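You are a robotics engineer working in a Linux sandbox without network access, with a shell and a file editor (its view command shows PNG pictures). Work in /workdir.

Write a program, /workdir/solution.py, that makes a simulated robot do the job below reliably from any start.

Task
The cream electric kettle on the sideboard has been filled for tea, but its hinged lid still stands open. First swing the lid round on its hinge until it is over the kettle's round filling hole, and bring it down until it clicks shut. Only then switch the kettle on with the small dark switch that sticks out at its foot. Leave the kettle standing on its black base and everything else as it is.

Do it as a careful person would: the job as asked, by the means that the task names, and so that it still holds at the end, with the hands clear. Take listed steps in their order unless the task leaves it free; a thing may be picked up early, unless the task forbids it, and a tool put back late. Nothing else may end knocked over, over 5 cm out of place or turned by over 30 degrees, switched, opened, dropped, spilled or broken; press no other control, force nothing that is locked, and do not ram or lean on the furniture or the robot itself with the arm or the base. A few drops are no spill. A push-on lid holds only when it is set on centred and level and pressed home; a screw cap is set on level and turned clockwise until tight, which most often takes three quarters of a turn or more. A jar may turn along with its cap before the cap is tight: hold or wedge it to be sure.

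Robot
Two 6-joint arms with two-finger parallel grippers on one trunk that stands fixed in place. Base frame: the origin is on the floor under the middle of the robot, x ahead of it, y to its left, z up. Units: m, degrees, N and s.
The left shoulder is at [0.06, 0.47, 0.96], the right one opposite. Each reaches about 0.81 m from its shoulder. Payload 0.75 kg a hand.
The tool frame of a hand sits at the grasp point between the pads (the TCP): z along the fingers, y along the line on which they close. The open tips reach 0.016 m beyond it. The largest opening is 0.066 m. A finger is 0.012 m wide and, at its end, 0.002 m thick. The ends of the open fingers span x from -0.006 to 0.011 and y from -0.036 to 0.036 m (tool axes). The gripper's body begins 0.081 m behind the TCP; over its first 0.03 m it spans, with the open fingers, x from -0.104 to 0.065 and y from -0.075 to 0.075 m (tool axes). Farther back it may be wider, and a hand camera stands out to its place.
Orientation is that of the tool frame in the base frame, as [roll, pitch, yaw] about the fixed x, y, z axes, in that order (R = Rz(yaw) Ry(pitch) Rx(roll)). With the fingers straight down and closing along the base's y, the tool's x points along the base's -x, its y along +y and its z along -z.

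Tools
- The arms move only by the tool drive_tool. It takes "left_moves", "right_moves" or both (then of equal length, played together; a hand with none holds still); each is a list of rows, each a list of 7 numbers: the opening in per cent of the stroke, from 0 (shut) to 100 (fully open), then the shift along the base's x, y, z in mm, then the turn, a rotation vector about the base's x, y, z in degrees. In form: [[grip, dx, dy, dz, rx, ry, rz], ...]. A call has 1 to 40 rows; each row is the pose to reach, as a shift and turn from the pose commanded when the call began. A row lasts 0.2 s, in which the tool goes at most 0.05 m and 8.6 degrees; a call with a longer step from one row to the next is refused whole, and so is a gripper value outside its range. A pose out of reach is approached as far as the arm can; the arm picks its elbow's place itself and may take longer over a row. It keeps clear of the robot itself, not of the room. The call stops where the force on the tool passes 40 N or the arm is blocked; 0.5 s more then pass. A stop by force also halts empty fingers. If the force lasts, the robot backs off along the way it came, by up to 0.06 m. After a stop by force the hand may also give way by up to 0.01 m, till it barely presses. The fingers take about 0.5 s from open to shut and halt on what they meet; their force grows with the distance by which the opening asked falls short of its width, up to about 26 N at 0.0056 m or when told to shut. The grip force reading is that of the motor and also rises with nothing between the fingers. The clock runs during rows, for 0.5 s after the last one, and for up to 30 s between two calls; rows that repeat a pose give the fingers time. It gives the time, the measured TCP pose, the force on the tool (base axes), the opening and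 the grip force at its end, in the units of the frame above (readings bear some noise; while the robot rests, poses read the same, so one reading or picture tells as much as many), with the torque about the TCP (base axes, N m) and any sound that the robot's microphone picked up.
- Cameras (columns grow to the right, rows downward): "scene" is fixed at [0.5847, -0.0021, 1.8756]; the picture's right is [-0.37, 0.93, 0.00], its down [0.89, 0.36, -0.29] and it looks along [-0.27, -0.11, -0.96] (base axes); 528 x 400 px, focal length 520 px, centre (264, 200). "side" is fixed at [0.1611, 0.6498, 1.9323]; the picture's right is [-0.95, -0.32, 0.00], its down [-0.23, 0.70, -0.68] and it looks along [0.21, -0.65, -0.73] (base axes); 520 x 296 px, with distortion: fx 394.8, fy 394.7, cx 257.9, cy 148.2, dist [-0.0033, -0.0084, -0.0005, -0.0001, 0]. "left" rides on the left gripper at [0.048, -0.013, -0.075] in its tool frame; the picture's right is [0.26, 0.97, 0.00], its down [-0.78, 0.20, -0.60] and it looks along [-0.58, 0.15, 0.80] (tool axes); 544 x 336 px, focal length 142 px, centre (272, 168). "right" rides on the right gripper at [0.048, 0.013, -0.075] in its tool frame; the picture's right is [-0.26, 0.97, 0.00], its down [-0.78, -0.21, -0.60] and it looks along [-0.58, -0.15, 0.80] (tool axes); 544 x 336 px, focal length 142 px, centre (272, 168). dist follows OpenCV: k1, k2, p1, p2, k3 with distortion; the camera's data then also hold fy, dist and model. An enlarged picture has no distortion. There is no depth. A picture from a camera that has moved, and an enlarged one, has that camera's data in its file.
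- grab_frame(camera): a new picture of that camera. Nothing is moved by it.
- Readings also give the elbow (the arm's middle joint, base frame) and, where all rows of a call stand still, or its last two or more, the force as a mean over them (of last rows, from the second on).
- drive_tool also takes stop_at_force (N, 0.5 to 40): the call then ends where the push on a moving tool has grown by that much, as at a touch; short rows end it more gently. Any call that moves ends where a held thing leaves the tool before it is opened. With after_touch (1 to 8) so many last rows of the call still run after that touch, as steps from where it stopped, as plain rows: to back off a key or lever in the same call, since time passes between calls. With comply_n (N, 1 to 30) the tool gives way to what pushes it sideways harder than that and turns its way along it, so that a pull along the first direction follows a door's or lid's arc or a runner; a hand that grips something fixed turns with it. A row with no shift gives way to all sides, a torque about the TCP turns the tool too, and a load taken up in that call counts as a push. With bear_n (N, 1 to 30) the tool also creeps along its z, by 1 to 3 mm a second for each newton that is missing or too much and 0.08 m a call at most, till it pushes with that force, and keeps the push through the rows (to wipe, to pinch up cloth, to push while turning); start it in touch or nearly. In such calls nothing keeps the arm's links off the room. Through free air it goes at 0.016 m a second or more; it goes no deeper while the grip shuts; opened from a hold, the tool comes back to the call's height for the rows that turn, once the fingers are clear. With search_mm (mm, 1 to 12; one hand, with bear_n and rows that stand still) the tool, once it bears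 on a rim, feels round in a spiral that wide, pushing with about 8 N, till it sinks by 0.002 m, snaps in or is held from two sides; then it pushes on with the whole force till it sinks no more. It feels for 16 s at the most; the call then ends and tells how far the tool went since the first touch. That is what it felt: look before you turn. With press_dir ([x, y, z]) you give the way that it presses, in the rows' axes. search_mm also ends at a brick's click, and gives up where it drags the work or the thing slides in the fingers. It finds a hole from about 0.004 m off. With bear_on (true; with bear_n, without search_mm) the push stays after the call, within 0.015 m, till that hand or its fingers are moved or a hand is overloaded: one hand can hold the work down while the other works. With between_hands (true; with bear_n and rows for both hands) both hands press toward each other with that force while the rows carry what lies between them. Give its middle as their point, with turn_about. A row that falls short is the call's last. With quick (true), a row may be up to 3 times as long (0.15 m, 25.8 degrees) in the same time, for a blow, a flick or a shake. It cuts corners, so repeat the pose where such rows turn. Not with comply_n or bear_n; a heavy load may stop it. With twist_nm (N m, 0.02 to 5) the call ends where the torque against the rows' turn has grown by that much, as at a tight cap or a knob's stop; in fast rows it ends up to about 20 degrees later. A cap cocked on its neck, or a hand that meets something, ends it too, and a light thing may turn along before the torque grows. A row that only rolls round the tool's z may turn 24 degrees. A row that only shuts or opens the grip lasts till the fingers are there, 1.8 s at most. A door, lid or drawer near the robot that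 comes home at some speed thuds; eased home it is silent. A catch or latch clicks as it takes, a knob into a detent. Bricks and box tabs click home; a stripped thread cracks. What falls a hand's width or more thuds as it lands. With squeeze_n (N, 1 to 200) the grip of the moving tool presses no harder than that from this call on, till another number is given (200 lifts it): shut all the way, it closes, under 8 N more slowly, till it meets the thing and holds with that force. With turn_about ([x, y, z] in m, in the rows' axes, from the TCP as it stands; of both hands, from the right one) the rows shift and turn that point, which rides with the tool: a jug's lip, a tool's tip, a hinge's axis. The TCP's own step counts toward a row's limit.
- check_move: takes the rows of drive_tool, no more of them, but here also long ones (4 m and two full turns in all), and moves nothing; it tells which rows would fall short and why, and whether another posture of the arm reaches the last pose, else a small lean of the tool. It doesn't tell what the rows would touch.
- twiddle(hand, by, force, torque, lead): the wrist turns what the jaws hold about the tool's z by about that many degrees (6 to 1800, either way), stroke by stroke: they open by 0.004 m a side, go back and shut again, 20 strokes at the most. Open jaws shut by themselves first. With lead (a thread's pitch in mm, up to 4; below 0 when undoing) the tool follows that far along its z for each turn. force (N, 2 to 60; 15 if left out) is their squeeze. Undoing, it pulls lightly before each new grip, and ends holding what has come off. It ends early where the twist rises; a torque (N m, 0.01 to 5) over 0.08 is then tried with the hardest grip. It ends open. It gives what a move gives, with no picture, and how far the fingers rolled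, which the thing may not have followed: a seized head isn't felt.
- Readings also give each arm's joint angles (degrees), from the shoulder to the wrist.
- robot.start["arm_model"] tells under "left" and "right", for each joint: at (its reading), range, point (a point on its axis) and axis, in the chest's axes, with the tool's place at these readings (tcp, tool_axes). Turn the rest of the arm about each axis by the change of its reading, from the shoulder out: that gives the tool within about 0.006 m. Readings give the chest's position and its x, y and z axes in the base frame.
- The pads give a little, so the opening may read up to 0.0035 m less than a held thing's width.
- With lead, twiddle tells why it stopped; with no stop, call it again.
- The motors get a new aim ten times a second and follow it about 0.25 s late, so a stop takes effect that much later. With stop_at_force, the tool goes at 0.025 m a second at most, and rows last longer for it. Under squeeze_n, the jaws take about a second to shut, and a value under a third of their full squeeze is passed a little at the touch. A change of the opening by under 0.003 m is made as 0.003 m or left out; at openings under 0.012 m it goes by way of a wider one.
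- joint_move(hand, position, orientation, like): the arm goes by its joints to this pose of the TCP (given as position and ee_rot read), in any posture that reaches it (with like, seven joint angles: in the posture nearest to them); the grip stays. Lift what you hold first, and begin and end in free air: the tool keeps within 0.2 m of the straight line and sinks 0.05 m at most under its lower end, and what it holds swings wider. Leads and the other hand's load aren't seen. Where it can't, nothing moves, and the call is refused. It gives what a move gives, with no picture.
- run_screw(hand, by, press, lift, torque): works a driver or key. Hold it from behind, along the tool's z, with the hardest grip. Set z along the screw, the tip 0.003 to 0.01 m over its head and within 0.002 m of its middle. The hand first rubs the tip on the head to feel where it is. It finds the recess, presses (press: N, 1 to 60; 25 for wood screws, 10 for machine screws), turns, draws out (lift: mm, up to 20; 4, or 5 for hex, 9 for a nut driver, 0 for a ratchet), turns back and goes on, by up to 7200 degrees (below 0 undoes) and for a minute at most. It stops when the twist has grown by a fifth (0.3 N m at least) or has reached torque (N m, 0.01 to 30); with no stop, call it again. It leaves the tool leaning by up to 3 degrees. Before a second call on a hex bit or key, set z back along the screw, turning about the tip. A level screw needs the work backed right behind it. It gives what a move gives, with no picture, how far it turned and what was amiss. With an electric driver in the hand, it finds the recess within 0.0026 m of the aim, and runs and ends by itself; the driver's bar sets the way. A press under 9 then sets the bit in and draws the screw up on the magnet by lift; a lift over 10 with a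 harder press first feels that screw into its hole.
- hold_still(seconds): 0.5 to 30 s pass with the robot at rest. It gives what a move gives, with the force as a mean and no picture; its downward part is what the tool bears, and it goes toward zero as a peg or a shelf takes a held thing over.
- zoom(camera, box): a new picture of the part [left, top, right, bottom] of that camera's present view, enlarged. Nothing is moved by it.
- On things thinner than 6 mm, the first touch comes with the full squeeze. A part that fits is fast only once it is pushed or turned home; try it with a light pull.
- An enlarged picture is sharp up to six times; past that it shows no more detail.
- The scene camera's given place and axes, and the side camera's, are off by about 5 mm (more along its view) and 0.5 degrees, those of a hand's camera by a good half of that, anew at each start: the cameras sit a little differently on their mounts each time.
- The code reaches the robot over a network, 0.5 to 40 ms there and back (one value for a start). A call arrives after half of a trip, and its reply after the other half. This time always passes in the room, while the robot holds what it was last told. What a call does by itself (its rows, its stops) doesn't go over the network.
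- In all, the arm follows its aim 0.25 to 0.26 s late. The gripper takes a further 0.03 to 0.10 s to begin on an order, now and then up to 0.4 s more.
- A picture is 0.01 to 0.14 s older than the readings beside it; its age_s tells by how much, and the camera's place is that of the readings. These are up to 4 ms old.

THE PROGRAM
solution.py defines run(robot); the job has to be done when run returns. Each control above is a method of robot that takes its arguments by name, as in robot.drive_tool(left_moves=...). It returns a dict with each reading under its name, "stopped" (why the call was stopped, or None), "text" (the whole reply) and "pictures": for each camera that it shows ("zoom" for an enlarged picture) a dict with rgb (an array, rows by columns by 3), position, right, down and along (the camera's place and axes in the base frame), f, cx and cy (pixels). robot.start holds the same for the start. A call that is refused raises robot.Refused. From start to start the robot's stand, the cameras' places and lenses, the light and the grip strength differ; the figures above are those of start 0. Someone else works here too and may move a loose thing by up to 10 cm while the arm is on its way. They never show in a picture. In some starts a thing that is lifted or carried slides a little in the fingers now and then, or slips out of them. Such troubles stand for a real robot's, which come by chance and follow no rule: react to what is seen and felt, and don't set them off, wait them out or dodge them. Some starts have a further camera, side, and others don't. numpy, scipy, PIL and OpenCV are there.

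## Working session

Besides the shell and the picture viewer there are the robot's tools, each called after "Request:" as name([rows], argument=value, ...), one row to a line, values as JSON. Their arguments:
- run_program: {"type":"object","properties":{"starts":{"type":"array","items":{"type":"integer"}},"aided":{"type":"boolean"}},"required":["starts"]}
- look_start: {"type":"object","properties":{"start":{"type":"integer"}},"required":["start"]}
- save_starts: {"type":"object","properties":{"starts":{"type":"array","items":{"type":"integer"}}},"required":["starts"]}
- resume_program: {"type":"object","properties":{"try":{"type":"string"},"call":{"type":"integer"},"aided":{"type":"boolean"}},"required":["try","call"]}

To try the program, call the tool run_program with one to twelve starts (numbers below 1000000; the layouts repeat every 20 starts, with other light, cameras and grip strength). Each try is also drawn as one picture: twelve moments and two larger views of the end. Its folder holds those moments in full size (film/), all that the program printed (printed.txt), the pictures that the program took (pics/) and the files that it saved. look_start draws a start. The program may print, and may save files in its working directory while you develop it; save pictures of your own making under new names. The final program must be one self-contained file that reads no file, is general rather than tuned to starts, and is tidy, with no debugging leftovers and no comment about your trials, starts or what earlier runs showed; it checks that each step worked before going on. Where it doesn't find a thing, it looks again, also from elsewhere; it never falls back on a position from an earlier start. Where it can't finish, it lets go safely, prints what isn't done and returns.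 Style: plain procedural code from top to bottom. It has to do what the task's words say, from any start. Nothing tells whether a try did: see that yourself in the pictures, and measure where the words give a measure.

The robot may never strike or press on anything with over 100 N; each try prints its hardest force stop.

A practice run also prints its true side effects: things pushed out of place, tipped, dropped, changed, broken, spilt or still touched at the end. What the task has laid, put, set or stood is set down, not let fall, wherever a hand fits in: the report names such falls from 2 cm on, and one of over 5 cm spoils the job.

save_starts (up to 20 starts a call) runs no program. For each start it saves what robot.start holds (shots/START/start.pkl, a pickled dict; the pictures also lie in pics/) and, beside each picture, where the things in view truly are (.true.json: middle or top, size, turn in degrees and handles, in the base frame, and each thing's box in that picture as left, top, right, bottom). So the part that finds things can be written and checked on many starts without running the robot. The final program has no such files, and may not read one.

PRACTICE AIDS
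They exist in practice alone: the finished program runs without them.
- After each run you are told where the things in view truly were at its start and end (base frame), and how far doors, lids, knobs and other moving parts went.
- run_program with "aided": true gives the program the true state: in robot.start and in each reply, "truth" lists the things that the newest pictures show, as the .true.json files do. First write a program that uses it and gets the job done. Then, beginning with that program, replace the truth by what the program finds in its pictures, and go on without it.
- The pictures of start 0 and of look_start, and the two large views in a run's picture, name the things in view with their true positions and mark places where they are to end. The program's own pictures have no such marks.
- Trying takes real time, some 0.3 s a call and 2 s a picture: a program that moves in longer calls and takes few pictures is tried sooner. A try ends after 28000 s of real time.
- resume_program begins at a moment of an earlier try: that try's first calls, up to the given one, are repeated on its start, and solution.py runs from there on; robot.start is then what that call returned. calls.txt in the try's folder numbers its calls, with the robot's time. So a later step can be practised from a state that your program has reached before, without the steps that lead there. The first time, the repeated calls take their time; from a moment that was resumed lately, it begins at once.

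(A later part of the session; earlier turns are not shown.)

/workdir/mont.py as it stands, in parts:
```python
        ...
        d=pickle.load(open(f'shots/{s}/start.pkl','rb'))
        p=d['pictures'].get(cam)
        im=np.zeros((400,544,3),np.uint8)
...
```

View /workdir/v.png

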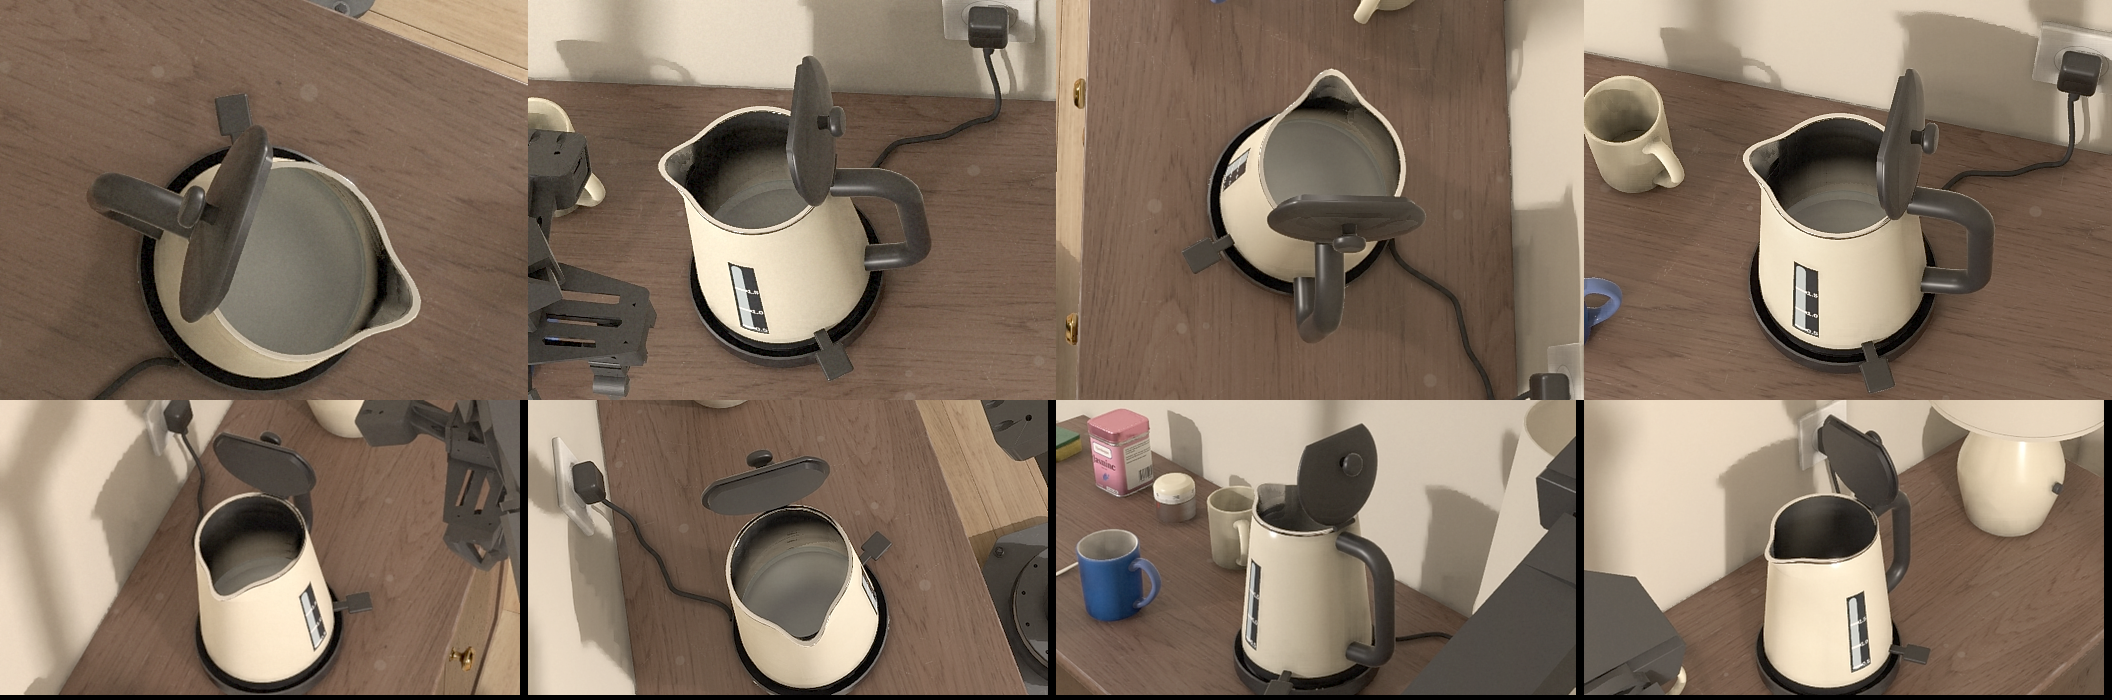

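View /workdir/runs/002_start0/film.png

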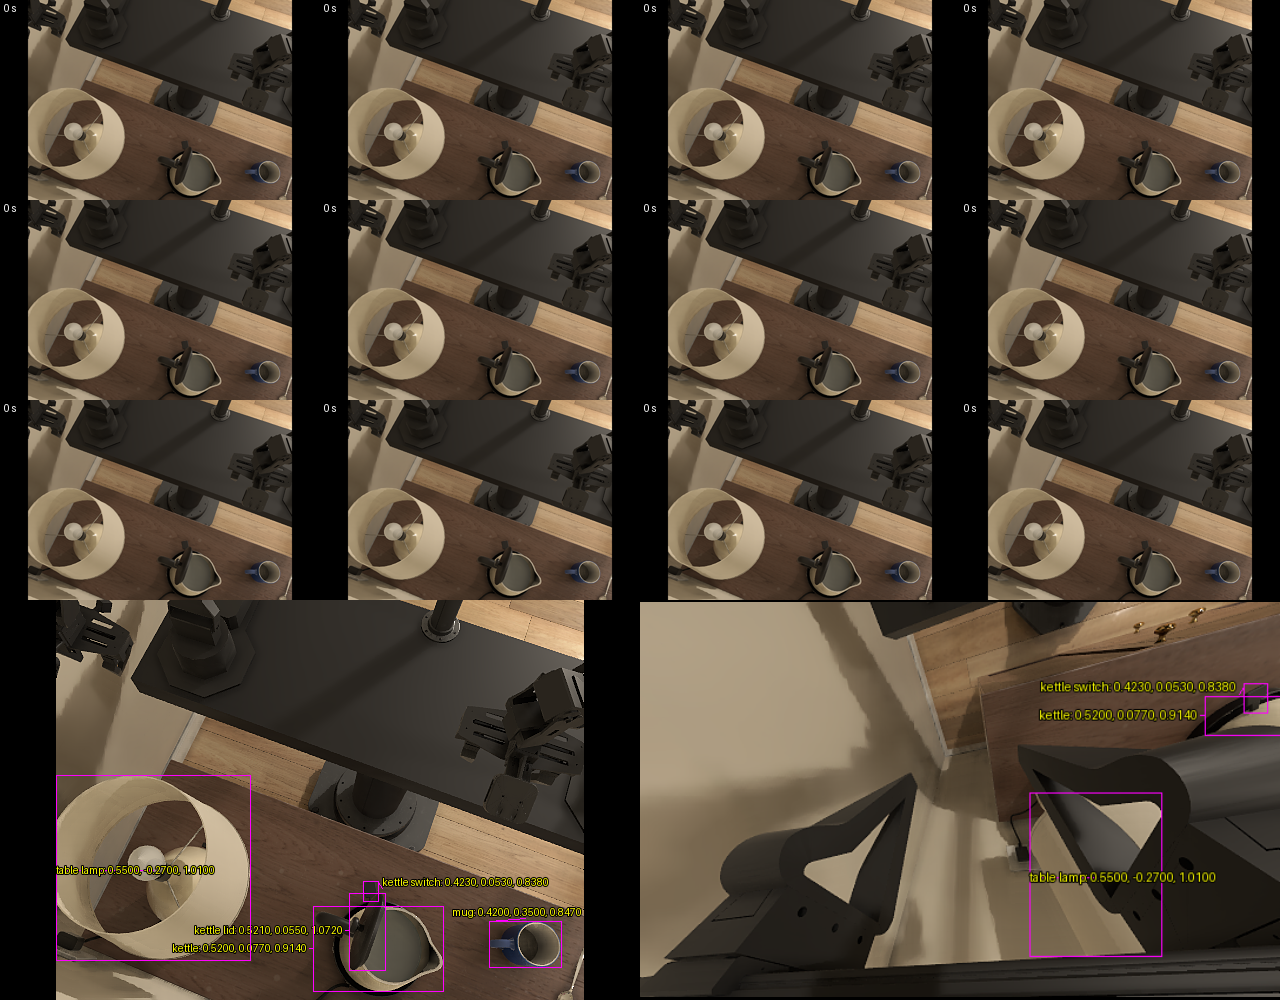

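```bash
cd /workdir; cat > kin.py <<'E'
import pickle,numpy as np
from scipy.spatial.transform import Rotation as Rot
from scipy.optimize import least_squares
M=pickle.load(open('/workdir/shots/0/start.pkl','rb'))['arm_model']['left']
def fk(q,M=M):
    R=np.eye(3);t=np.zeros(3)
    for i in range(7):
        a=np.array(M['axis'][i]); 
        if not a.any(): continue
        p=np.array(M['point'][i]); r=Rot.from_rotvec(a/np.linalg.norm(a)*np.radians(q[i]-M['at'][i])).as_matrix()
        t=t+R@(p-r@p); R=R@r
    return R@np.array(M['tcp'])+t+[0,0,0.96], R@np.array(M['tool_axes']).T
def aim(az,p,roll=0):
    az,p=np.radians([az,p]); z=np.array([np.cos(p)*np.cos(az),np.cos(p)*np.sin(az),-np.sin(p)]); y=np.array([-np.sin(az),np.cos(az),0])
    return np.c_[np.cross(y,z),y,z]@Rot.from_euler('z',roll,degrees=True).as_matrix()
def ik(p,R,q0=None):
    q0=np.array(M['at'] if q0 is None else q0); idx=[0,1,3,4,5,6]
    lo,hi=np.array(M['range'])[idx].T
    def f(x):
        q=q0.copy();q[idx]=x;a,B=fk(q); return np.r_[(a-p)*1000,Rot.from_matrix(B@R.T).as_rotvec()*200]
    s=least_squares(f,q0[idx],bounds=(lo,hi)); q=q0.copy();q[idx]=s.x
    return q,np.linalg.norm(s.fun)
if __name__=='__main__':
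  for kx,ky in [(0.52,0.11),(0.57,0.06)]:
    print('kettle',kx,ky)
    for name,d,opts in [('behind',(-0.025,-0.10,1.10),[(0,10),(-10,15),(-15,20),(-20,25),(-20,30),(-30,30)]),('press',(-0.03,0.02,1.03),[(-15,20),(-20,30),(-20,45),(-35,45),(-35,55)]),('switch',(-0.105,-0.06,0.85),[(0,45),(0,55),(-10,50),(-10,60),(15,50)]),('look',(-0.2,-0.03,1.05),[(0,45),(0,60),(-15,60)])]:
        for o in opts:
            q,e=ik(np.array([kx+d[0],ky+d[1],d[2]]),aim(*o)); print('  ',name,o,np.round(q),round(e,1))
E
python3 kin.py
```

```text
kettle 0.52 0.11
   behind (0, 10) [ 63.  35.   0.  62. -82.  62.  93.] 0.0
   behind (-10, 15) [ 60.  28.   0.  70. -77.  49.  88.] 0.0
   behind (-15, 20) [ 58.  26.   0.  71. -68.  44.  78.] 0.0
   behind (-20, 25) [ 56.  25.   0.  70. -56.  40.  65.] 0.0
   behind (-20, 30) [ 56.  26.   0.  65. -46.  45.  56.] 0.0
   behind (-30, 30) [ 53.  23.   0.  70. -36.  35.  42.] 0.0
   press (-15, 20) [ 50.  12.   0. 107. -97.  32. 112.] 0.0
   press (-20, 30) [ 46.  10.   0. 103. -67.  25.  79.] 0.0
   press (-20, 45) [ 44.  13.   0.  90. -28.  38.  41.] 0.0
   press (-35, 45) [39. 11.  0. 93. -6. 31.  8.] 0.0
   press (-35, 55) [39. 15.  0. 82. -3. 48.  6.] 0.0
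   switch (0, 45) [ 63.  37.   0.  89. -58.  48. 101.] 0.0
   switch (0, 55) [ 60.  36.   0.  84. -42.  49.  85.] 0.0
   switch (-10, 50) [ 60.  33.   0.  92. -52.  39.  88.] 0.0
   switch (-10, 60) [ 57.  34.   0.  86. -32.  43.  68.] 0.0
   switch (15, 50) [ 63.  42.   0.  76. -46.  61. 101.] 0.0
   look (0, 45) [ 73.  10.   0.  90. -46.  71.  85.] 0.0
   look (0, 60) [ 68.  12.   0.  81. -28.  76.  72.] 0.0
   look (-15, 60) [ 66.   8.   0.  87. -25.  67.  57.] 0.0
kettle 0.57 0.06
   behind (0, 10) [ 60.  62.   0.  11. -70.  65.  66.] 4.1
   behind (-10, 15) [ 58.  48.   0.  35. -65.  52.  69.] 0.0
   behind (-15, 20) [ 57.  45.   0.  37. -55.  49.  60.] 0.0
   behind (-20, 25) [ 55.  44.   0.  36. -44.  49.  49.] 0.0
   behind (-20, 30) [ 54.  51.   0.  20. -35.  59.  39.] 0.0
   behind (-30, 30) [ 52.  42.   0.  37. -26.  46.  30.] 0.0
   press (-15, 20) [ 49.  24.   0.  88. -87.  32. 100.] 0.0
   press (-20, 30) [ 46.  23.   0.  84. -55.  28.  66.] 0.0
   press (-20, 45) [ 45.  27.   0.  69. -25.  45.  36.] 0.0
   press (-35, 45) [40. 25.  0. 72. -6. 38.  8.] 0.0
   press (-35, 55) [40. 31.  0. 58. -3. 56.  6.] 0.0
   switch (0, 45) [ 61.  49.   0.  65. -51.  53.  88.] 0.0
   switch (0, 55) [ 58.  50.   0.  58. -35.  57.  74.] 0.0
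   switch (-10, 50) [ 58.  45.   0.  70. -43.  45.  74.] 0.0
   switch (-10, 60) [ 56.  48.   0.  61. -27.  53.  59.] 0.0
   switch (15, 50) [ 61.  57.   0.  46. -41.  71.  88.] 0.0
   look (0, 45) [ 69.  23.   0.  71. -44.  72.  78.] 0.0
   look (0, 60) [ 64.  27.   0.  59. -27.  81.  65.] 0.0
   look (-15, 60) [ 63.  22.   0.  67. -23.  71.  51.] 0.0
```

```bash
cd /workdir; cat > solution.py <<'E'
import numpy as np, pickle
from scipy.spatial.transform import Rotation as Rot
LOG=[]
def aim(az,p):
    az,p=np.radians([az,p]); z=np.array([np.cos(p)*np.cos(az),np.cos(p)*np.sin(az),-np.sin(p)]); y=np.array([-np.sin(az),np.cos(az),0])
    return np.c_[np.cross(y,z),y,z]
def proj(p,X):
    d=np.asarray(X)-p['position']
    return p['cx']+p['f']*(d@p['right'])/(d@p['along']), p['cy']+p['f']*(d@p['down'])/(d@p['along'])
def run(robot):
    T={t['name']:t for t in robot.start['truth']}
    piv=np.array(T['kettle lid']['pivot']); sw=np.array(T['kettle switch']['handles'][0])
    S={'r':robot.start}
    def note(tag,r):
        S['r']=r; LOG.append((tag,r))
        t={t['name']:t for t in r.get('truth',[])}
        print(tag,r['time'],r['left_position'],r['left_ee_rot'],'F',r['left_force'],r['stopped'],{k:(v.get('now'),v['centre']) for k,v in t.items() if 'kettle' in k},list(r['pictures']))
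        extra=[l for l in r['text'].split('\n') if not l.startswith(('left_','right_','chest','time'))]
        if extra: print('    ',extra)
    def tip():
        r=S['r']; R=Rot.from_euler('xyz',r['left_ee_rot'],degrees=True).as_matrix()
        return np.array(r['left_position'])+0.016*R[:,2],R
    def go(tag,p,R,step=0.03,**kw):
        r=S['r']; p0=np.array(r['left_position']); R0=tip()[1]
        d=(p-0.016*R[:,2]-p0); w=Rot.from_matrix(R@R0.T).as_rotvec(degrees=True)
        n=int(max(1,np.ceil(np.linalg.norm(d)/step),np.ceil(np.linalg.norm(w)/6)))
        rows=[[0,*(d*1000*k/n),*(w*k/n)] for k in range(1,n+1)]
        note(tag,robot.drive_tool(left_moves=[[float(x) for x in r] for r in rows],**kw))
        print('     tip',np.round(tip()[0],4),'want',np.round(p,4))
    def shot(tag,cams=('scene','side')):
        c=piv+[-0.03,0.04,-0.03]
        for cam in cams:
            if cam=='left':
                r=robot.zoom(camera='left',box=[136,40,408,208]); LOG.append((tag+'_left',r)); continue
            p=robot.start['pictures'].get(cam)
            if p is None: continue
            u,v=proj(p,c); h,w=p['rgb'].shape[:2]
            r=0.19*p['f']/np.linalg.norm(c-p['position'])
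            box=[int(max(0,u-r)),int(max(0,v-r)),int(min(w,u+r)),int(min(h,v+r))]
            LOG.append((tag+'_'+cam,robot.zoom(camera=cam,box=box)))
    def arc(th,rho=0.085,off=0.0,dx=-0.025):
        th=np.radians(th); return piv+[dx,rho*np.cos(th)-off*np.sin(th),rho*np.sin(th)+off*np.cos(th)]
    try:
        go('look',piv+[-0.16,0,0.09],aim(-10,55)); print(S['r']['text']); shot('look',['left'])
        go('pre',arc(82,off=0.05,dx=-0.11),aim(-15,20)); shot('pre',['left'])
        go('behind',arc(82,off=0.05),aim(-15,20)); shot('behind',['left','scene','side'])
        for th in [70,55,40,25,12]:
            go('arc%d'%th,arc(th,off=0.012),aim(-15-(82-th)/8,20+(82-th)/3.2),step=0.01); shot('arc%d'%th)
        go('press',arc(0,off=-0.02),aim(-25,45),step=0.004,stop_at_force=15); shot('press',['left','scene','side'])
        go('up',arc(0,off=0.06),aim(-25,45)); shot('up',['left','scene','side'])
        go('back',piv+[-0.17,0,0.03],aim(-5,50)); shot('back',['left'])
        go('down',sw+[-0.05,-0.01,0.06],aim(-5,50)); shot('down',['left'])
        go('over',sw+[0,0,0.03],aim(-5,50)); shot('over',['left','scene','side'])
        go('sw',sw+[0,0,-0.02],aim(-5,50),step=0.004,stop_at_force=10); shot('sw',['left','scene','side'])
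        go('off',sw+[-0.05,-0.01,0.06],aim(-5,50)); shot('off',['left','scene','side'])
    finally:
        pickle.dump(LOG,open('log.pkl','wb'))
E
cat > show.py <<'E'
import pickle,sys,numpy as np,cv2,re
# show.py run pattern [cols]
L=pickle.load(open(f'/workdir/runs/{sys.argv[1]}/log.pkl','rb'))
pat=sys.argv[2]; cols=int(sys.argv[3]) if len(sys.argv)>3 else 3
ims=[]
for tag,r in L:
    for c,p in r['pictures'].items():
        n=tag+':'+c
        if re.search(pat,n):
            im=np.zeros((400,544,3),np.uint8); a=p['rgb']; im[:a.shape[0],:a.shape[1]]=(255*(a[:,:,::-1]/255)**0.7)
            cv2.putText(im,n,(5,20),0,0.6,(0,255,255),2); ims.append(im)
while len(ims)%cols: ims.append(ims[0]*0)
cv2.imwrite('/workdir/v.png',np.vstack([np.hstack(ims[i:i+cols]) for i in range(0,len(ims),cols)]))
E
```

```text
(no output)
```

Request:
run_program(starts=[7], aided=true)

```text
start 7: the program ran to its end; ended at 27 s after 47 calls; force stops 0; side effects: none; picture: runs/003_start7/film.png
truly, at the start (base frame, m): kettle lid middle [0.521, 0.005, 1.072], turned to 82.0 degrees (shut 0.0, open 82.0); kettle switch middle [0.423, 0.003, 0.838], turned to 0.0 degrees (shut 0.0, open 14.0); table lamp switch middle [0.466, -0.32, 0.892], slid to -0.0 (shut 0.0, open 0.002); mug middle [0.42, 0.3, 0.847], turned -70.0 degrees; teaspoon middle [0.44, 0.43, 0.807], turned -10.0 degrees; table lamp middle [0.55, -0.32, 1.01], turned -90.0 degrees; lid middle [0.62, 0.6, 0.907], turned -85.0 degrees; dial middle [0.62, 0.46, 0.848], turned to 0.0 degrees (shut 0.0, open 355.0)
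truly, at the end (base frame, m): kettle lid middle [0.521, 0.054, 1.015], turned to -0.0 degrees (shut 0.0, open 82.0); kettle switch middle [0.425, 0.003, 0.829], turned to 14.0 degrees (shut 0.0, open 14.0); kettle middle [0.52, 0.026, 0.914], turned -90.0 degrees; kettle base middle [0.52, 0.058, 0.811], turned -90.0 degrees; mug middle [0.42, 0.3, 0.847], turned -70.0 degrees; kettle base cord middle [0.676, -0.073, 0.828]; table lamp switch middle [0.466, -0.32, 0.892], slid to -0.0 (shut 0.0, open 0.002); top sideboard drawer middle [0.452, 0.2, 0.63], slid to 0.0 (shut 0.0, open 0.308); table lamp middle [0.55, -0.32, 1.01], turned -90.0 degrees; kettle base plug middle [0.718, -0.12, 0.95], turned -90.0 degrees; mug middle [0.6, 0.28, 0.847], turned -120.0 degrees; teaspoon middle [0.44, 0.43, 0.807], turned -10.0 degrees
truly, parts that move: kettle lid turns from 0 (shut) to 82 (open) degrees: 82 at the start, -0 to 82 on the way, -0 at the end; kettle switch turns from 0 (shut) to 14 (open) degrees: 0 at the start, 0 to 14 on the way, 14 at the end; table lamp switch slides from 0 (shut) to 2 (open) mm: -0 at the start, -0 to -0 on the way, -0 at the end; dial turns from 0 (shut) to 355 (open) degrees: 0 at the start, 0 to 0 on the way, 0 at the end; top sideboard drawer slides from 0 (shut) to 308 (open) mm: 0 at the start, 0 to 0 on the way, 0 at the end
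': (None, [0.676, -0.073, 0.828])} []
     ["left joints allow a turn about the tool's z of: [240.0, -100.0]"]
     tip [ 0.3541 -0.0027  1.0465] want [ 0.35  -0.004  1.045]
down 21.3 [0.3577, -0.0124, 0.9221] [-179.7, 40.5, 175.5] F [0.3, -3.0, 4.4] None {'kettle lid': (-0.0, [0.521, 0.054, 1.015]), 'kettle switch': (0.0, [0.424, 0.002, 0.838]), 'kettle': (None, [0.52, 0.026, 0.914]), 'kettle base': (None, [0.52, 0.058, 0.811]), 'kettle base cord': (None, [0.676, -0.073, 0.828]), 'kettle base plug': (None, [0.718, -0.12, 0.95])} []
     ["left joints allow a turn about the tool's z of: [260.0, -90.0]"]
     tip [ 0.3681 -0.0133  0.9099] want [ 0.369 -0.01   0.902]
over 22.5 [0.407, 0.0035, 0.8814] [-179.7, 39.8, 175.3] F [-3.0, 4.0, 3.9] None {'kettle lid': (-0.0, [0.521, 0.054, 1.015]), 'kettle switch': (0.0, [0.424, 0.002, 0.838]), 'kettle': (None, [0.52, 0.026, 0.914]), 'kettle base': (None, [0.52, 0.058, 0.811]), 'kettle base cord': (None, [0.676, -0.073, 0.828]), 'kettle base plug': (None, [0.718, -0.12, 0.95])} []
     ["left joints allow a turn about the tool's z of: [250.0, -90.0]"]
     tip [0.4172 0.0026 0.8691] want [0.419 0.    0.872]
sw 25.5 [0.4104, -0.0005, 0.8482] [-179.4, 40.5, 175.0] F [0.1, -2.6, 0.2] stopped in row 12 (left hand): the force on the tool changed by as much as was asked; the commanded pose now lies on the row's line, as far along as the tool got {'kettle lid': (-0.0, [0.521, 0.054, 1.015]), 'kettle switch': (14.0, [0.425, 0.003, 0.828]), 'kettle': (None, [0.52, 0.026, 0.914]), 'kettle base': (None, [0.52, 0.058, 0.811]), 'kettle base cord': (None, [0.676, -0.073, 0.828]), 'kettle base plug': (None, [0.718, -0.12, 0.95])} []
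     ["left joints allow a turn about the tool's z of: [260.0, -80.0]", 'heard: click', "stopped in row 12 (left hand): the force on the tool changed by as much as was asked; the commanded pose now lies on the row's line, as far along as the tool got"]
     tip [ 0.4207 -0.0016  0.836 ] want [0.419 0.    0.822]
off 26.7 [0.3605, -0.0064, 0.8966] [178.2, 39.4, 174.1] F [-0.1, 0.7, -7.4] None {'kettle lid': (-0.0, [0.521, 0.054, 1.015]), 'kettle switch': (14.0, [0.425, 0.003, 0.829]), 'kettle': (None, [0.52, 0.026, 0.914]), 'kettle base': (None, [0.52, 0.058, 0.811]), 'kettle base cord': (None, [0.676, -0.073, 0.828]), 'kettle base plug': (None, [0.718, -0.12, 0.95])} []
     ["left joints allow a turn about the tool's z of: [260.0, -90.0]"]
     tip [ 0.3706 -0.0069  0.8842] want [ 0.369 -0.01   0.902]
```

```bash
cd /workdir; grep -v "joints allow a turn about the tool's z of: \[[-0-9., ]*\]\"\]" runs/003_start7/printed.txt | sed -E "s/'kettle base[^)]*\),? ?//g" | cut -c1-330 | head -60; python3 show.py 003_start7 '_left' 3
```

```text
look 3.8 [0.3517, 0.0011, 1.1111] [179.2, 34.7, 169.5] F [-7.5, 23.5, -11.8] None {'kettle lid': (82.0, [0.521, 0.005, 1.072]), 'kettle switch': (0.0, [0.423, 0.003, 0.838]), 'kettle': (None, [0.52, 0.027, 0.914]), } []
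     tip [ 3.6070e-01 -3.0000e-04  1.0979e+00] want [ 0.36  -0.004  1.105]
time: 3.8
left_position: [0.3517, 0.0011, 1.1111]
left_ee_rot: [179.2, 34.7, 169.5]
left_force: [-7.5, 23.5, -11.8]
left_moment: [-0.24, 0.01, -0.12]
left_grip_width: 0.0
left_grasp_force: 25.8
left_joint angles: [68.3, 28.7, 0.0, 45.6, -29.3, 86.6, 54.8]
left_elbow: [0.1331, 0.2871, 1.1941]
right_position: [0.3005, -0.4707, 1.1583]
right_ee_rot: [-179.9, -0.5, -179.8]
right_force: [-0.5, 0.1, -2.1]
right_moment: [0.04, -0.29, -0.04]
right_grip_width: 0.0659
right_grasp_force: 0.0
right_joint angles: [0.0, -19.2, 0.0, 90.7, -0.2, 109.0, -0.3]
right_elbow: [0.018, -0.4701, 1.2631]
left joints allow a turn about the tool's z of: [230.0, -120.0]
chest position: [-0.0, 0.0001, 0.96]
chest axes: [[1.0, 0.0, 0.0], [0.0, 1.0, 0.0], [0.0, 0.0, 1.0]]
pre 5.5 [0.3953, -0.0437, 1.0985] [177.4, 69.1, 162.7] F [6.2, -17.8, 2.8] None {'kettle lid': (82.0, [0.521, 0.005, 1.072]), 'kettle switch': (0.0, [0.423, 0.003, 0.838]), 'kettle': (None, [0.52, 0.027, 0.914]), } []
     tip [ 0.4098 -0.0474  1.0928] want [ 0.41   -0.0417  1.1061]
behind 6.7 [0.4776, -0.0333, 1.1247] [-178.4, 70.7, 166.2] F [-11.1, 20.4, -5.2] None {'kettle lid': (82.0, [0.521, 0.005, 1.072]), 'kettle switch': (0.0, [0.423, 0.003, 0.838]), 'kettle': (None, [0.52, 0.027, 0.914]), } []
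     tip [ 0.4922 -0.0373  1.1194] want [ 0.495  -0.0417  1.1061]
arc70 8.5 [0.4845, 0.0103, 1.0854] [178.3, 65.4, 161.7] F [10.5, -20.7, 2.8] None {'kettle lid': (-0.0, [0.521, 0.055, 1.015]), 'kettle switch': (0.0, [0.423, 0.003, 0.838]), 'kettle': (None, [0.52, 0.027, 0.914]), } []
     ["left joints allow a turn about the tool's z of: [240.0, -100.0]", 'heard: click']
     tip [0.4985 0.0062 1.0787] want [0.495  0.0138 1.099 ]
arc55 9.9 [0.4826, 0.039, 1.1025] [-179.6, 61.5, 162.4] F [11.5, -19.3, 3.3] None {'kettle lid': (-0.0, [0.521, 0.055, 1.015]), 'kettle switch': (0.0, [0.423, 0.003, 0.838]), 'kettle': (None, [0.52, 0.027, 0.914]), } []
     tip [0.496  0.0346 1.0949] want [0.495  0.0349 1.0915]
arc40 11.1 [0.4822, 0.0582, 1.088] [-179.5, 57.0, 160.4] F [12.2, -17.6, 2.3] None {'kettle lid': (-0.0, [0.521, 0.055, 1.015]), 'kettle switch': (0.0, [0.423, 0.003, 0.838]), 'kettle': (None, [0.52, 0.027, 0.914]), } []
     tip [0.4948 0.0536 1.0793] want [0.495  0.0534 1.0788]
arc25 12.3 [0.4818, 0.0745, 1.0727] [-179.5, 51.9, 158.1] F [12.1, -17.9, 2.4] None {'kettle lid': (-0.0, [0.521, 0.055, 1.015]), 'kettle switch': (0.0, [0.423, 0.003, 0.838]), 'kettle': (None, [0.52, 0.027, 0.914]), } []
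     tip [0.4934 0.0697 1.0628] want [0.495  0.068  1.0618]
arc12 13.5 [0.4846, 0.0818, 1.0643] [-179.2, 49.1, 156.8] F [6.9, -9.6, 2.7] None {'kettle lid': (-0.0, [0.521, 0.055, 1.015]), 'kettle switch': (0.0, [0.423, 0.003, 0.838]), 'kettle': (None, [0.52, 0.027, 0.914]), } []
     tip [0.4956 0.0768 1.0538] want [0.495  0.0766 1.0444]
press 16.9 [0.4816, 0.0869, 1.04] [-179.3, 47.9, 155.8] F [0.6, 0.5, -0.2] stopped in row 14 (left hand): the force on the tool changed by as much as was asked; the commanded pose now lies on the row's line, as far along as the tool got {'kettle lid': (-0.0, [0.521, 0.054, 1.015]), 'kettle switch': (0.0, [0.424, 0.002, 0.838]), 
     ["left joints allow a turn about the tool's z of: [210.0, -130.0]", "stopped in row 14 (left hand): the force on the tool changed by as much as was asked; the commanded pose now lies on the row's line, as far along as the tool got"]
     tip [0.4923 0.0819 1.0293] want [0.495 0.081 0.995]
up 17.9 [0.4805, 0.0858, 1.0892] [-179.7, 45.3, 154.8] F [-12.8, 12.6, -6.6] None {'kettle lid': (-0.0, [0.521, 0.054, 1.015]), 'kettle switch': (0.0, [0.424, 0.002, 0.838]), 'kettle': (None, [0.52, 0.026, 0.914]), } []
     tip [0.4908 0.0809 1.0779] want [0.495 0.081 1.075]
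back 19.8 [0.3438, -0.002, 1.0587] [179.2, 40.2, 174.8] F [-6.3, 20.2, -6.8] None {'kettle lid': (-0.0, [0.521, 0.054, 1.015]), 'kettle switch': (0.0, [0.424, 0.002, 0.838]), 'kettle': (None, [0.52, 0.026, 0.914]), } []
     tip [ 0.3541 -0.0027  1.0465] want [ 0.35  -0.004  1.045]
down 21.3 [0.3577, -0.0124, 0.9221] [-179.7, 40.5, 175.5] F [0.3, -3.0, 4.4] None {'kettle lid': (-0.0, [0.521, 0.054, 1.015]), 'kettle switch': (0.0, [0.424, 0.002, 0.838]), 'kettle': (None, [0.52, 0.026, 0.914]), } []
     tip [ 0.3681 -0.0133  0.9099] want [ 0.369 -0.01   0.902]
over 22.5 [0.407, 0.0035, 0.8814] [-179.7, 39.8, 175.3] F [-3.0, 4.0, 3.9] None {'kettle lid': (-0.0, [0.521, 0.054, 1.015]), 'kettle switch': (0.0, [0.424, 0.002, 0.838]), 'kettle': (None, [0.52, 0.026, 0.914]), } []
     tip [0.4172 0.0026 0.8691] want [0.419 0.    0.872]
sw 25.5 [0.4104, -0.0005, 0.8482] [-179.4, 40.5, 175.0] F [0.1, -2.6, 0.2] stopped in row 12 (left hand): the force on the tool changed by as much as was asked; the commanded pose now lies on the row's line, as far along as the tool got {'kettle lid': (-0.0, [0.521, 0.054, 1.015]), 'kettle switch': (14.0, [0.425, 0.003, 0.828]),
     ["left joints allow a turn about the tool's z of: [260.0, -80.0]", 'heard: click', "stopped in row 12 (left hand): the force on the tool changed by as much as was asked; the commanded pose now lies on the row's line, as far along as the tool got"]
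     tip [ 0.4207 -0.0016  0.836 ] want [0.419 0.    0.822]
off 26.7 [0.3605, -0.0064, 0.8966] [178.2, 39.4, 174.1] F [-0.1, 0.7, -7.4] None {'kettle lid': (-0.0, [0.521, 0.054, 1.015]), 'kettle switch': (14.0, [0.425, 0.003, 0.829]), 'kettle': (None, [0.52, 0.026, 0.914]), } []
     tip [ 0.3706 -0.0069  0.8842] want [ 0.369 -0.01   0.902]
```

View /workdir/v.png

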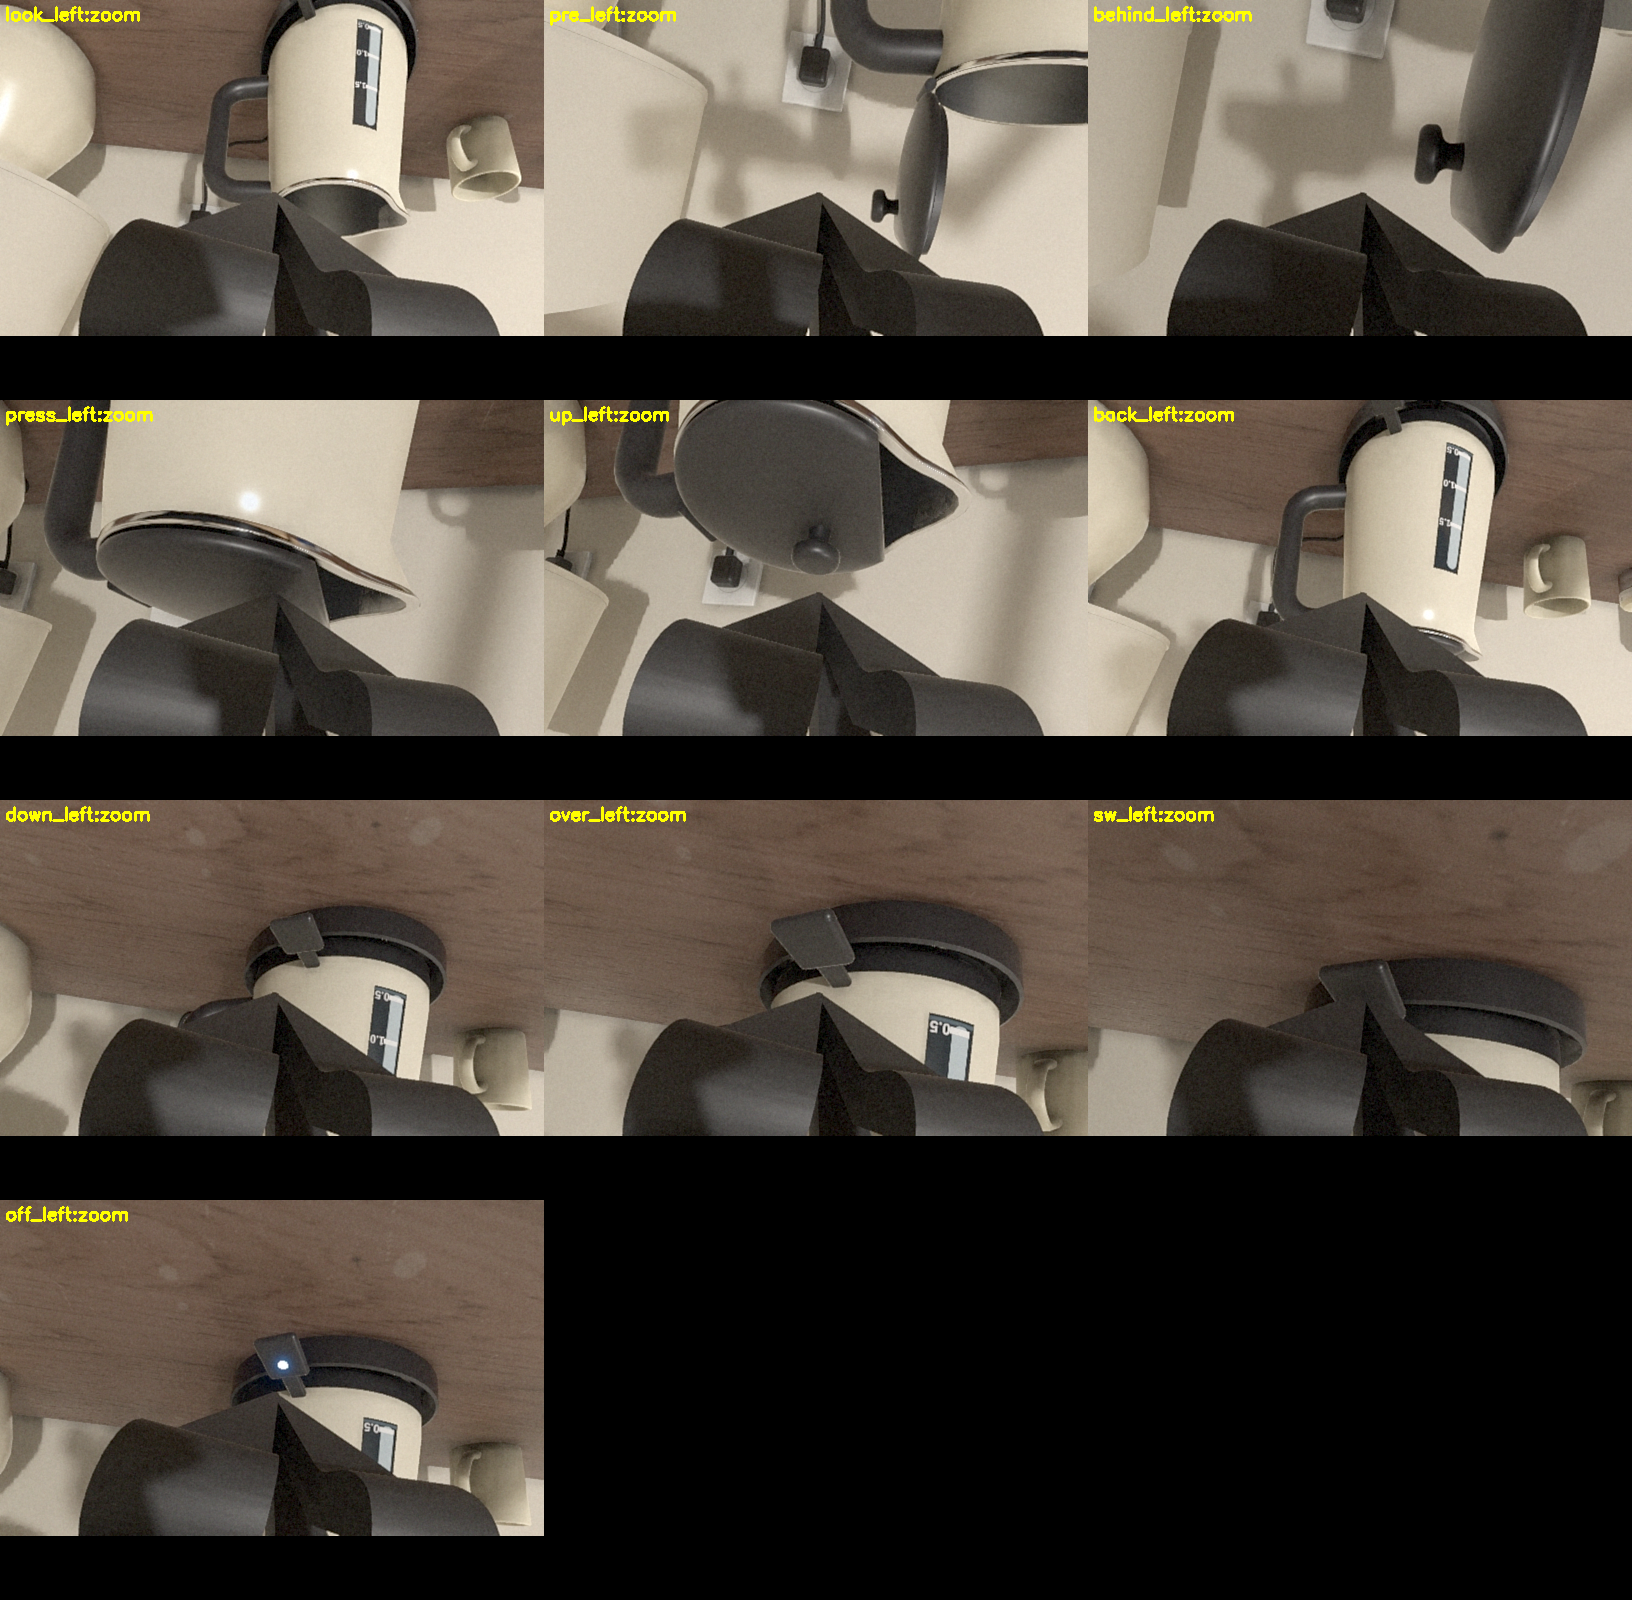

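```bash
cd /workdir; python3 - <<'E'
s=open('solution.py').read()
i=s.index("    try:\n"); j=s.index("    finally:")
head=s[:i].replace("{k:(v.get('now'),v['centre']) for k,v in t.items() if 'kettle' in k},list(r['pictures'])","[(v.get('now'),v['centre'][:2]) for k,v in t.items() if k in ('kettle lid','kettle switch')]").replace("('left_','right_','chest','time')","('left','right','chest','time','stopped')")
open('head.py','w').write(head)
body='''    try:
        go('look',piv+[-0.16,0,0.09],aim(-10,55))
        go('pre',arc(82,off=0.05,dx=-0.11),aim(-15,20))
        go('behind',arc(82,off=0.05),aim(-15,20))
        for k in range(22):
            note('s%d'%k,robot.drive_tool(left_moves=[[0,0,1,0,0,0,0],[0,0,2,0,0,0,0],[0,0,3,0,0,0,0]]))
            if k%3==0: shot('s%d'%k,['left','side'])
'''
open('solution.py','w').write(head+body+s[j:])
E
```

```text
(no output)
```

Request:
run_program(starts=[7], aided=true)

```text
start 7: the program ran to its end; ended at 32 s after 41 calls; force stops 0; side effects: none; picture: runs/004_start7/film.png
truly, at the start (base frame, m): kettle lid middle [0.521, 0.005, 1.072], turned to 82.0 degrees (shut 0.0, open 82.0); kettle switch middle [0.423, 0.003, 0.838], turned to 0.0 degrees (shut 0.0, open 14.0); table lamp switch middle [0.466, -0.32, 0.892], slid to -0.0 (shut 0.0, open 0.002); mug middle [0.42, 0.3, 0.847], turned -70.0 degrees; teaspoon middle [0.44, 0.43, 0.807], turned -10.0 degrees; table lamp middle [0.55, -0.32, 1.01], turned -90.0 degrees; lid middle [0.62, 0.6, 0.907], turned -85.0 degrees; dial middle [0.62, 0.46, 0.848], turned to 0.0 degrees (shut 0.0, open 355.0)
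truly, at the end (base frame, m): kettle lid middle [0.521, 0.055, 1.015], turned to -0.0 degrees (shut 0.0, open 82.0); kettle switch middle [0.423, 0.003, 0.838], turned to 0.0 degrees (shut 0.0, open 14.0); kettle middle [0.52, 0.027, 0.914], turned -90.0 degrees; kettle base middle [0.52, 0.058, 0.811], turned -90.0 degrees; kettle base plug middle [0.718, -0.12, 0.95], turned -90.0 degrees; table lamp switch middle [0.466, -0.32, 0.892], slid to -0.0 (shut 0.0, open 0.002); kettle base cord middle [0.676, -0.073, 0.828]; mug middle [0.6, 0.28, 0.847], turned -120.0 degrees; mug middle [0.42, 0.3, 0.847], turned -70.0 degrees; table lamp middle [0.55, -0.32, 1.01], turned -90.0 degrees
truly, parts that move: kettle lid turns from 0 (shut) to 82 (open) degrees: 82 at the start, -0 to 82 on the way, -0 at the end; kettle switch turns from 0 (shut) to 14 (open) degrees: 0 at the start, 0 to 0 on the way, 0 at the end; table lamp switch slides from 0 (shut) to 2 (open) mm: -0 at the start, -0 to -0 on the way, -0 at the end; dial turns from 0 (shut) to 355 (open) degrees: 0 at the start, 0 to 0 on the way, 0 at the end
5]), (0.0, [0.423, 0.003])]
s3 11.3 [0.4808, -0.0311, 1.1023] [179.1, 69.8, 163.5] F [11.1, -25.4, 4.6] None [(82.0, [0.521, 0.005]), (0.0, [0.423, 0.003])]
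s4 12.5 [0.4815, -0.0288, 1.1017] [179.2, 69.8, 163.5] F [11.4, -25.5, 3.9] None [(82.0, [0.521, 0.005]), (0.0, [0.423, 0.003])]
s5 13.6 [0.4804, -0.0254, 1.1031] [179.4, 69.8, 163.7] F [11.9, -24.7, 4.1] None [(82.0, [0.521, 0.005]), (0.0, [0.423, 0.003])]
s6 14.7 [0.4806, -0.0231, 1.1027] [179.5, 69.8, 163.8] F [9.0, -18.9, -1.0] None [(82.0, [0.521, 0.005]), (0.0, [0.423, 0.003])]
s7 15.9 [0.4809, -0.0196, 1.1028] [179.2, 69.7, 163.6] F [11.6, -23.7, 3.1] None [(82.0, [0.521, 0.005]), (0.0, [0.423, 0.003])]
s8 17.1 [0.4818, -0.0176, 1.1037] [179.4, 69.7, 163.7] F [10.8, -23.3, 2.4] None [(81.4, [0.521, 0.005]), (0.0, [0.423, 0.003])]
s9 18.2 [0.4811, -0.014, 1.104] [179.4, 69.7, 163.7] F [10.2, -21.0, 3.0] None [(79.6, [0.521, 0.007]), (0.0, [0.423, 0.003])]
s10 19.4 [0.4812, -0.0116, 1.1037] [179.5, 69.7, 163.8] F [11.4, -23.2, 2.9] None [(77.8, [0.521, 0.009]), (0.0, [0.423, 0.003])]
s11 20.5 [0.4816, -0.0077, 1.1045] [179.5, 69.7, 163.9] F [11.6, -22.5, 2.4] None [(75.4, [0.521, 0.011]), (0.0, [0.423, 0.003])]
s12 21.6 [0.4812, -0.0056, 1.1047] [179.6, 69.7, 163.9] F [11.4, -22.3, 3.1] None [(74.4, [0.521, 0.012]), (0.0, [0.423, 0.003])]
s13 22.8 [0.4811, -0.0023, 1.1047] [179.5, 69.7, 163.8] F [11.7, -22.7, 1.8] None [(-0.0, [0.521, 0.055]), (0.0, [0.423, 0.003])]
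     ['heard: click']
s14 23.9 [0.4812, 0.0009, 1.1055] [179.7, 69.8, 164.1] F [11.0, -20.5, 2.4] None [(-0.0, [0.521, 0.055]), (0.0, [0.423, 0.003])]
s15 25.1 [0.4814, 0.0044, 1.1062] [179.7, 69.7, 164.0] F [11.2, -22.0, 2.6] None [(-0.0, [0.521, 0.055]), (0.0, [0.423, 0.003])]
s16 26.3 [0.482, 0.0079, 1.1054] [179.7, 69.7, 164.0] F [11.7, -20.0, 2.7] None [(-0.0, [0.521, 0.055]), (0.0, [0.423, 0.003])]
s17 27.4 [0.4816, 0.0103, 1.1061] [179.8, 69.8, 164.1] F [10.6, -21.0, 2.0] None [(-0.0, [0.521, 0.055]), (0.0, [0.423, 0.003])]
s18 28.5 [0.4815, 0.0137, 1.1072] [179.9, 69.8, 164.3] F [10.2, -20.8, 1.9] None [(-0.0, [0.521, 0.055]), (0.0, [0.423, 0.003])]
s19 29.7 [0.4824, 0.017, 1.1056] [179.7, 69.7, 164.1] F [10.6, -20.2, 2.3] None [(-0.0, [0.521, 0.055]), (0.0, [0.423, 0.003])]
s20 30.8 [0.4824, 0.0196, 1.1061] [179.9, 69.8, 164.3] F [9.9, -20.0, 2.1] None [(-0.0, [0.521, 0.055]), (0.0, [0.423, 0.003])]
s21 32.0 [0.4816, 0.0233, 1.1063] [-180.0, 69.8, 164.4] F [9.8, -20.3, 1.8] None [(-0.0, [0.521, 0.055]), (0.0, [0.423, 0.003])]
```

```bash
cd /workdir; python3 show.py 003_start7 '^(behind|press|over|sw)_s' 4
```

```text
(no output)
```

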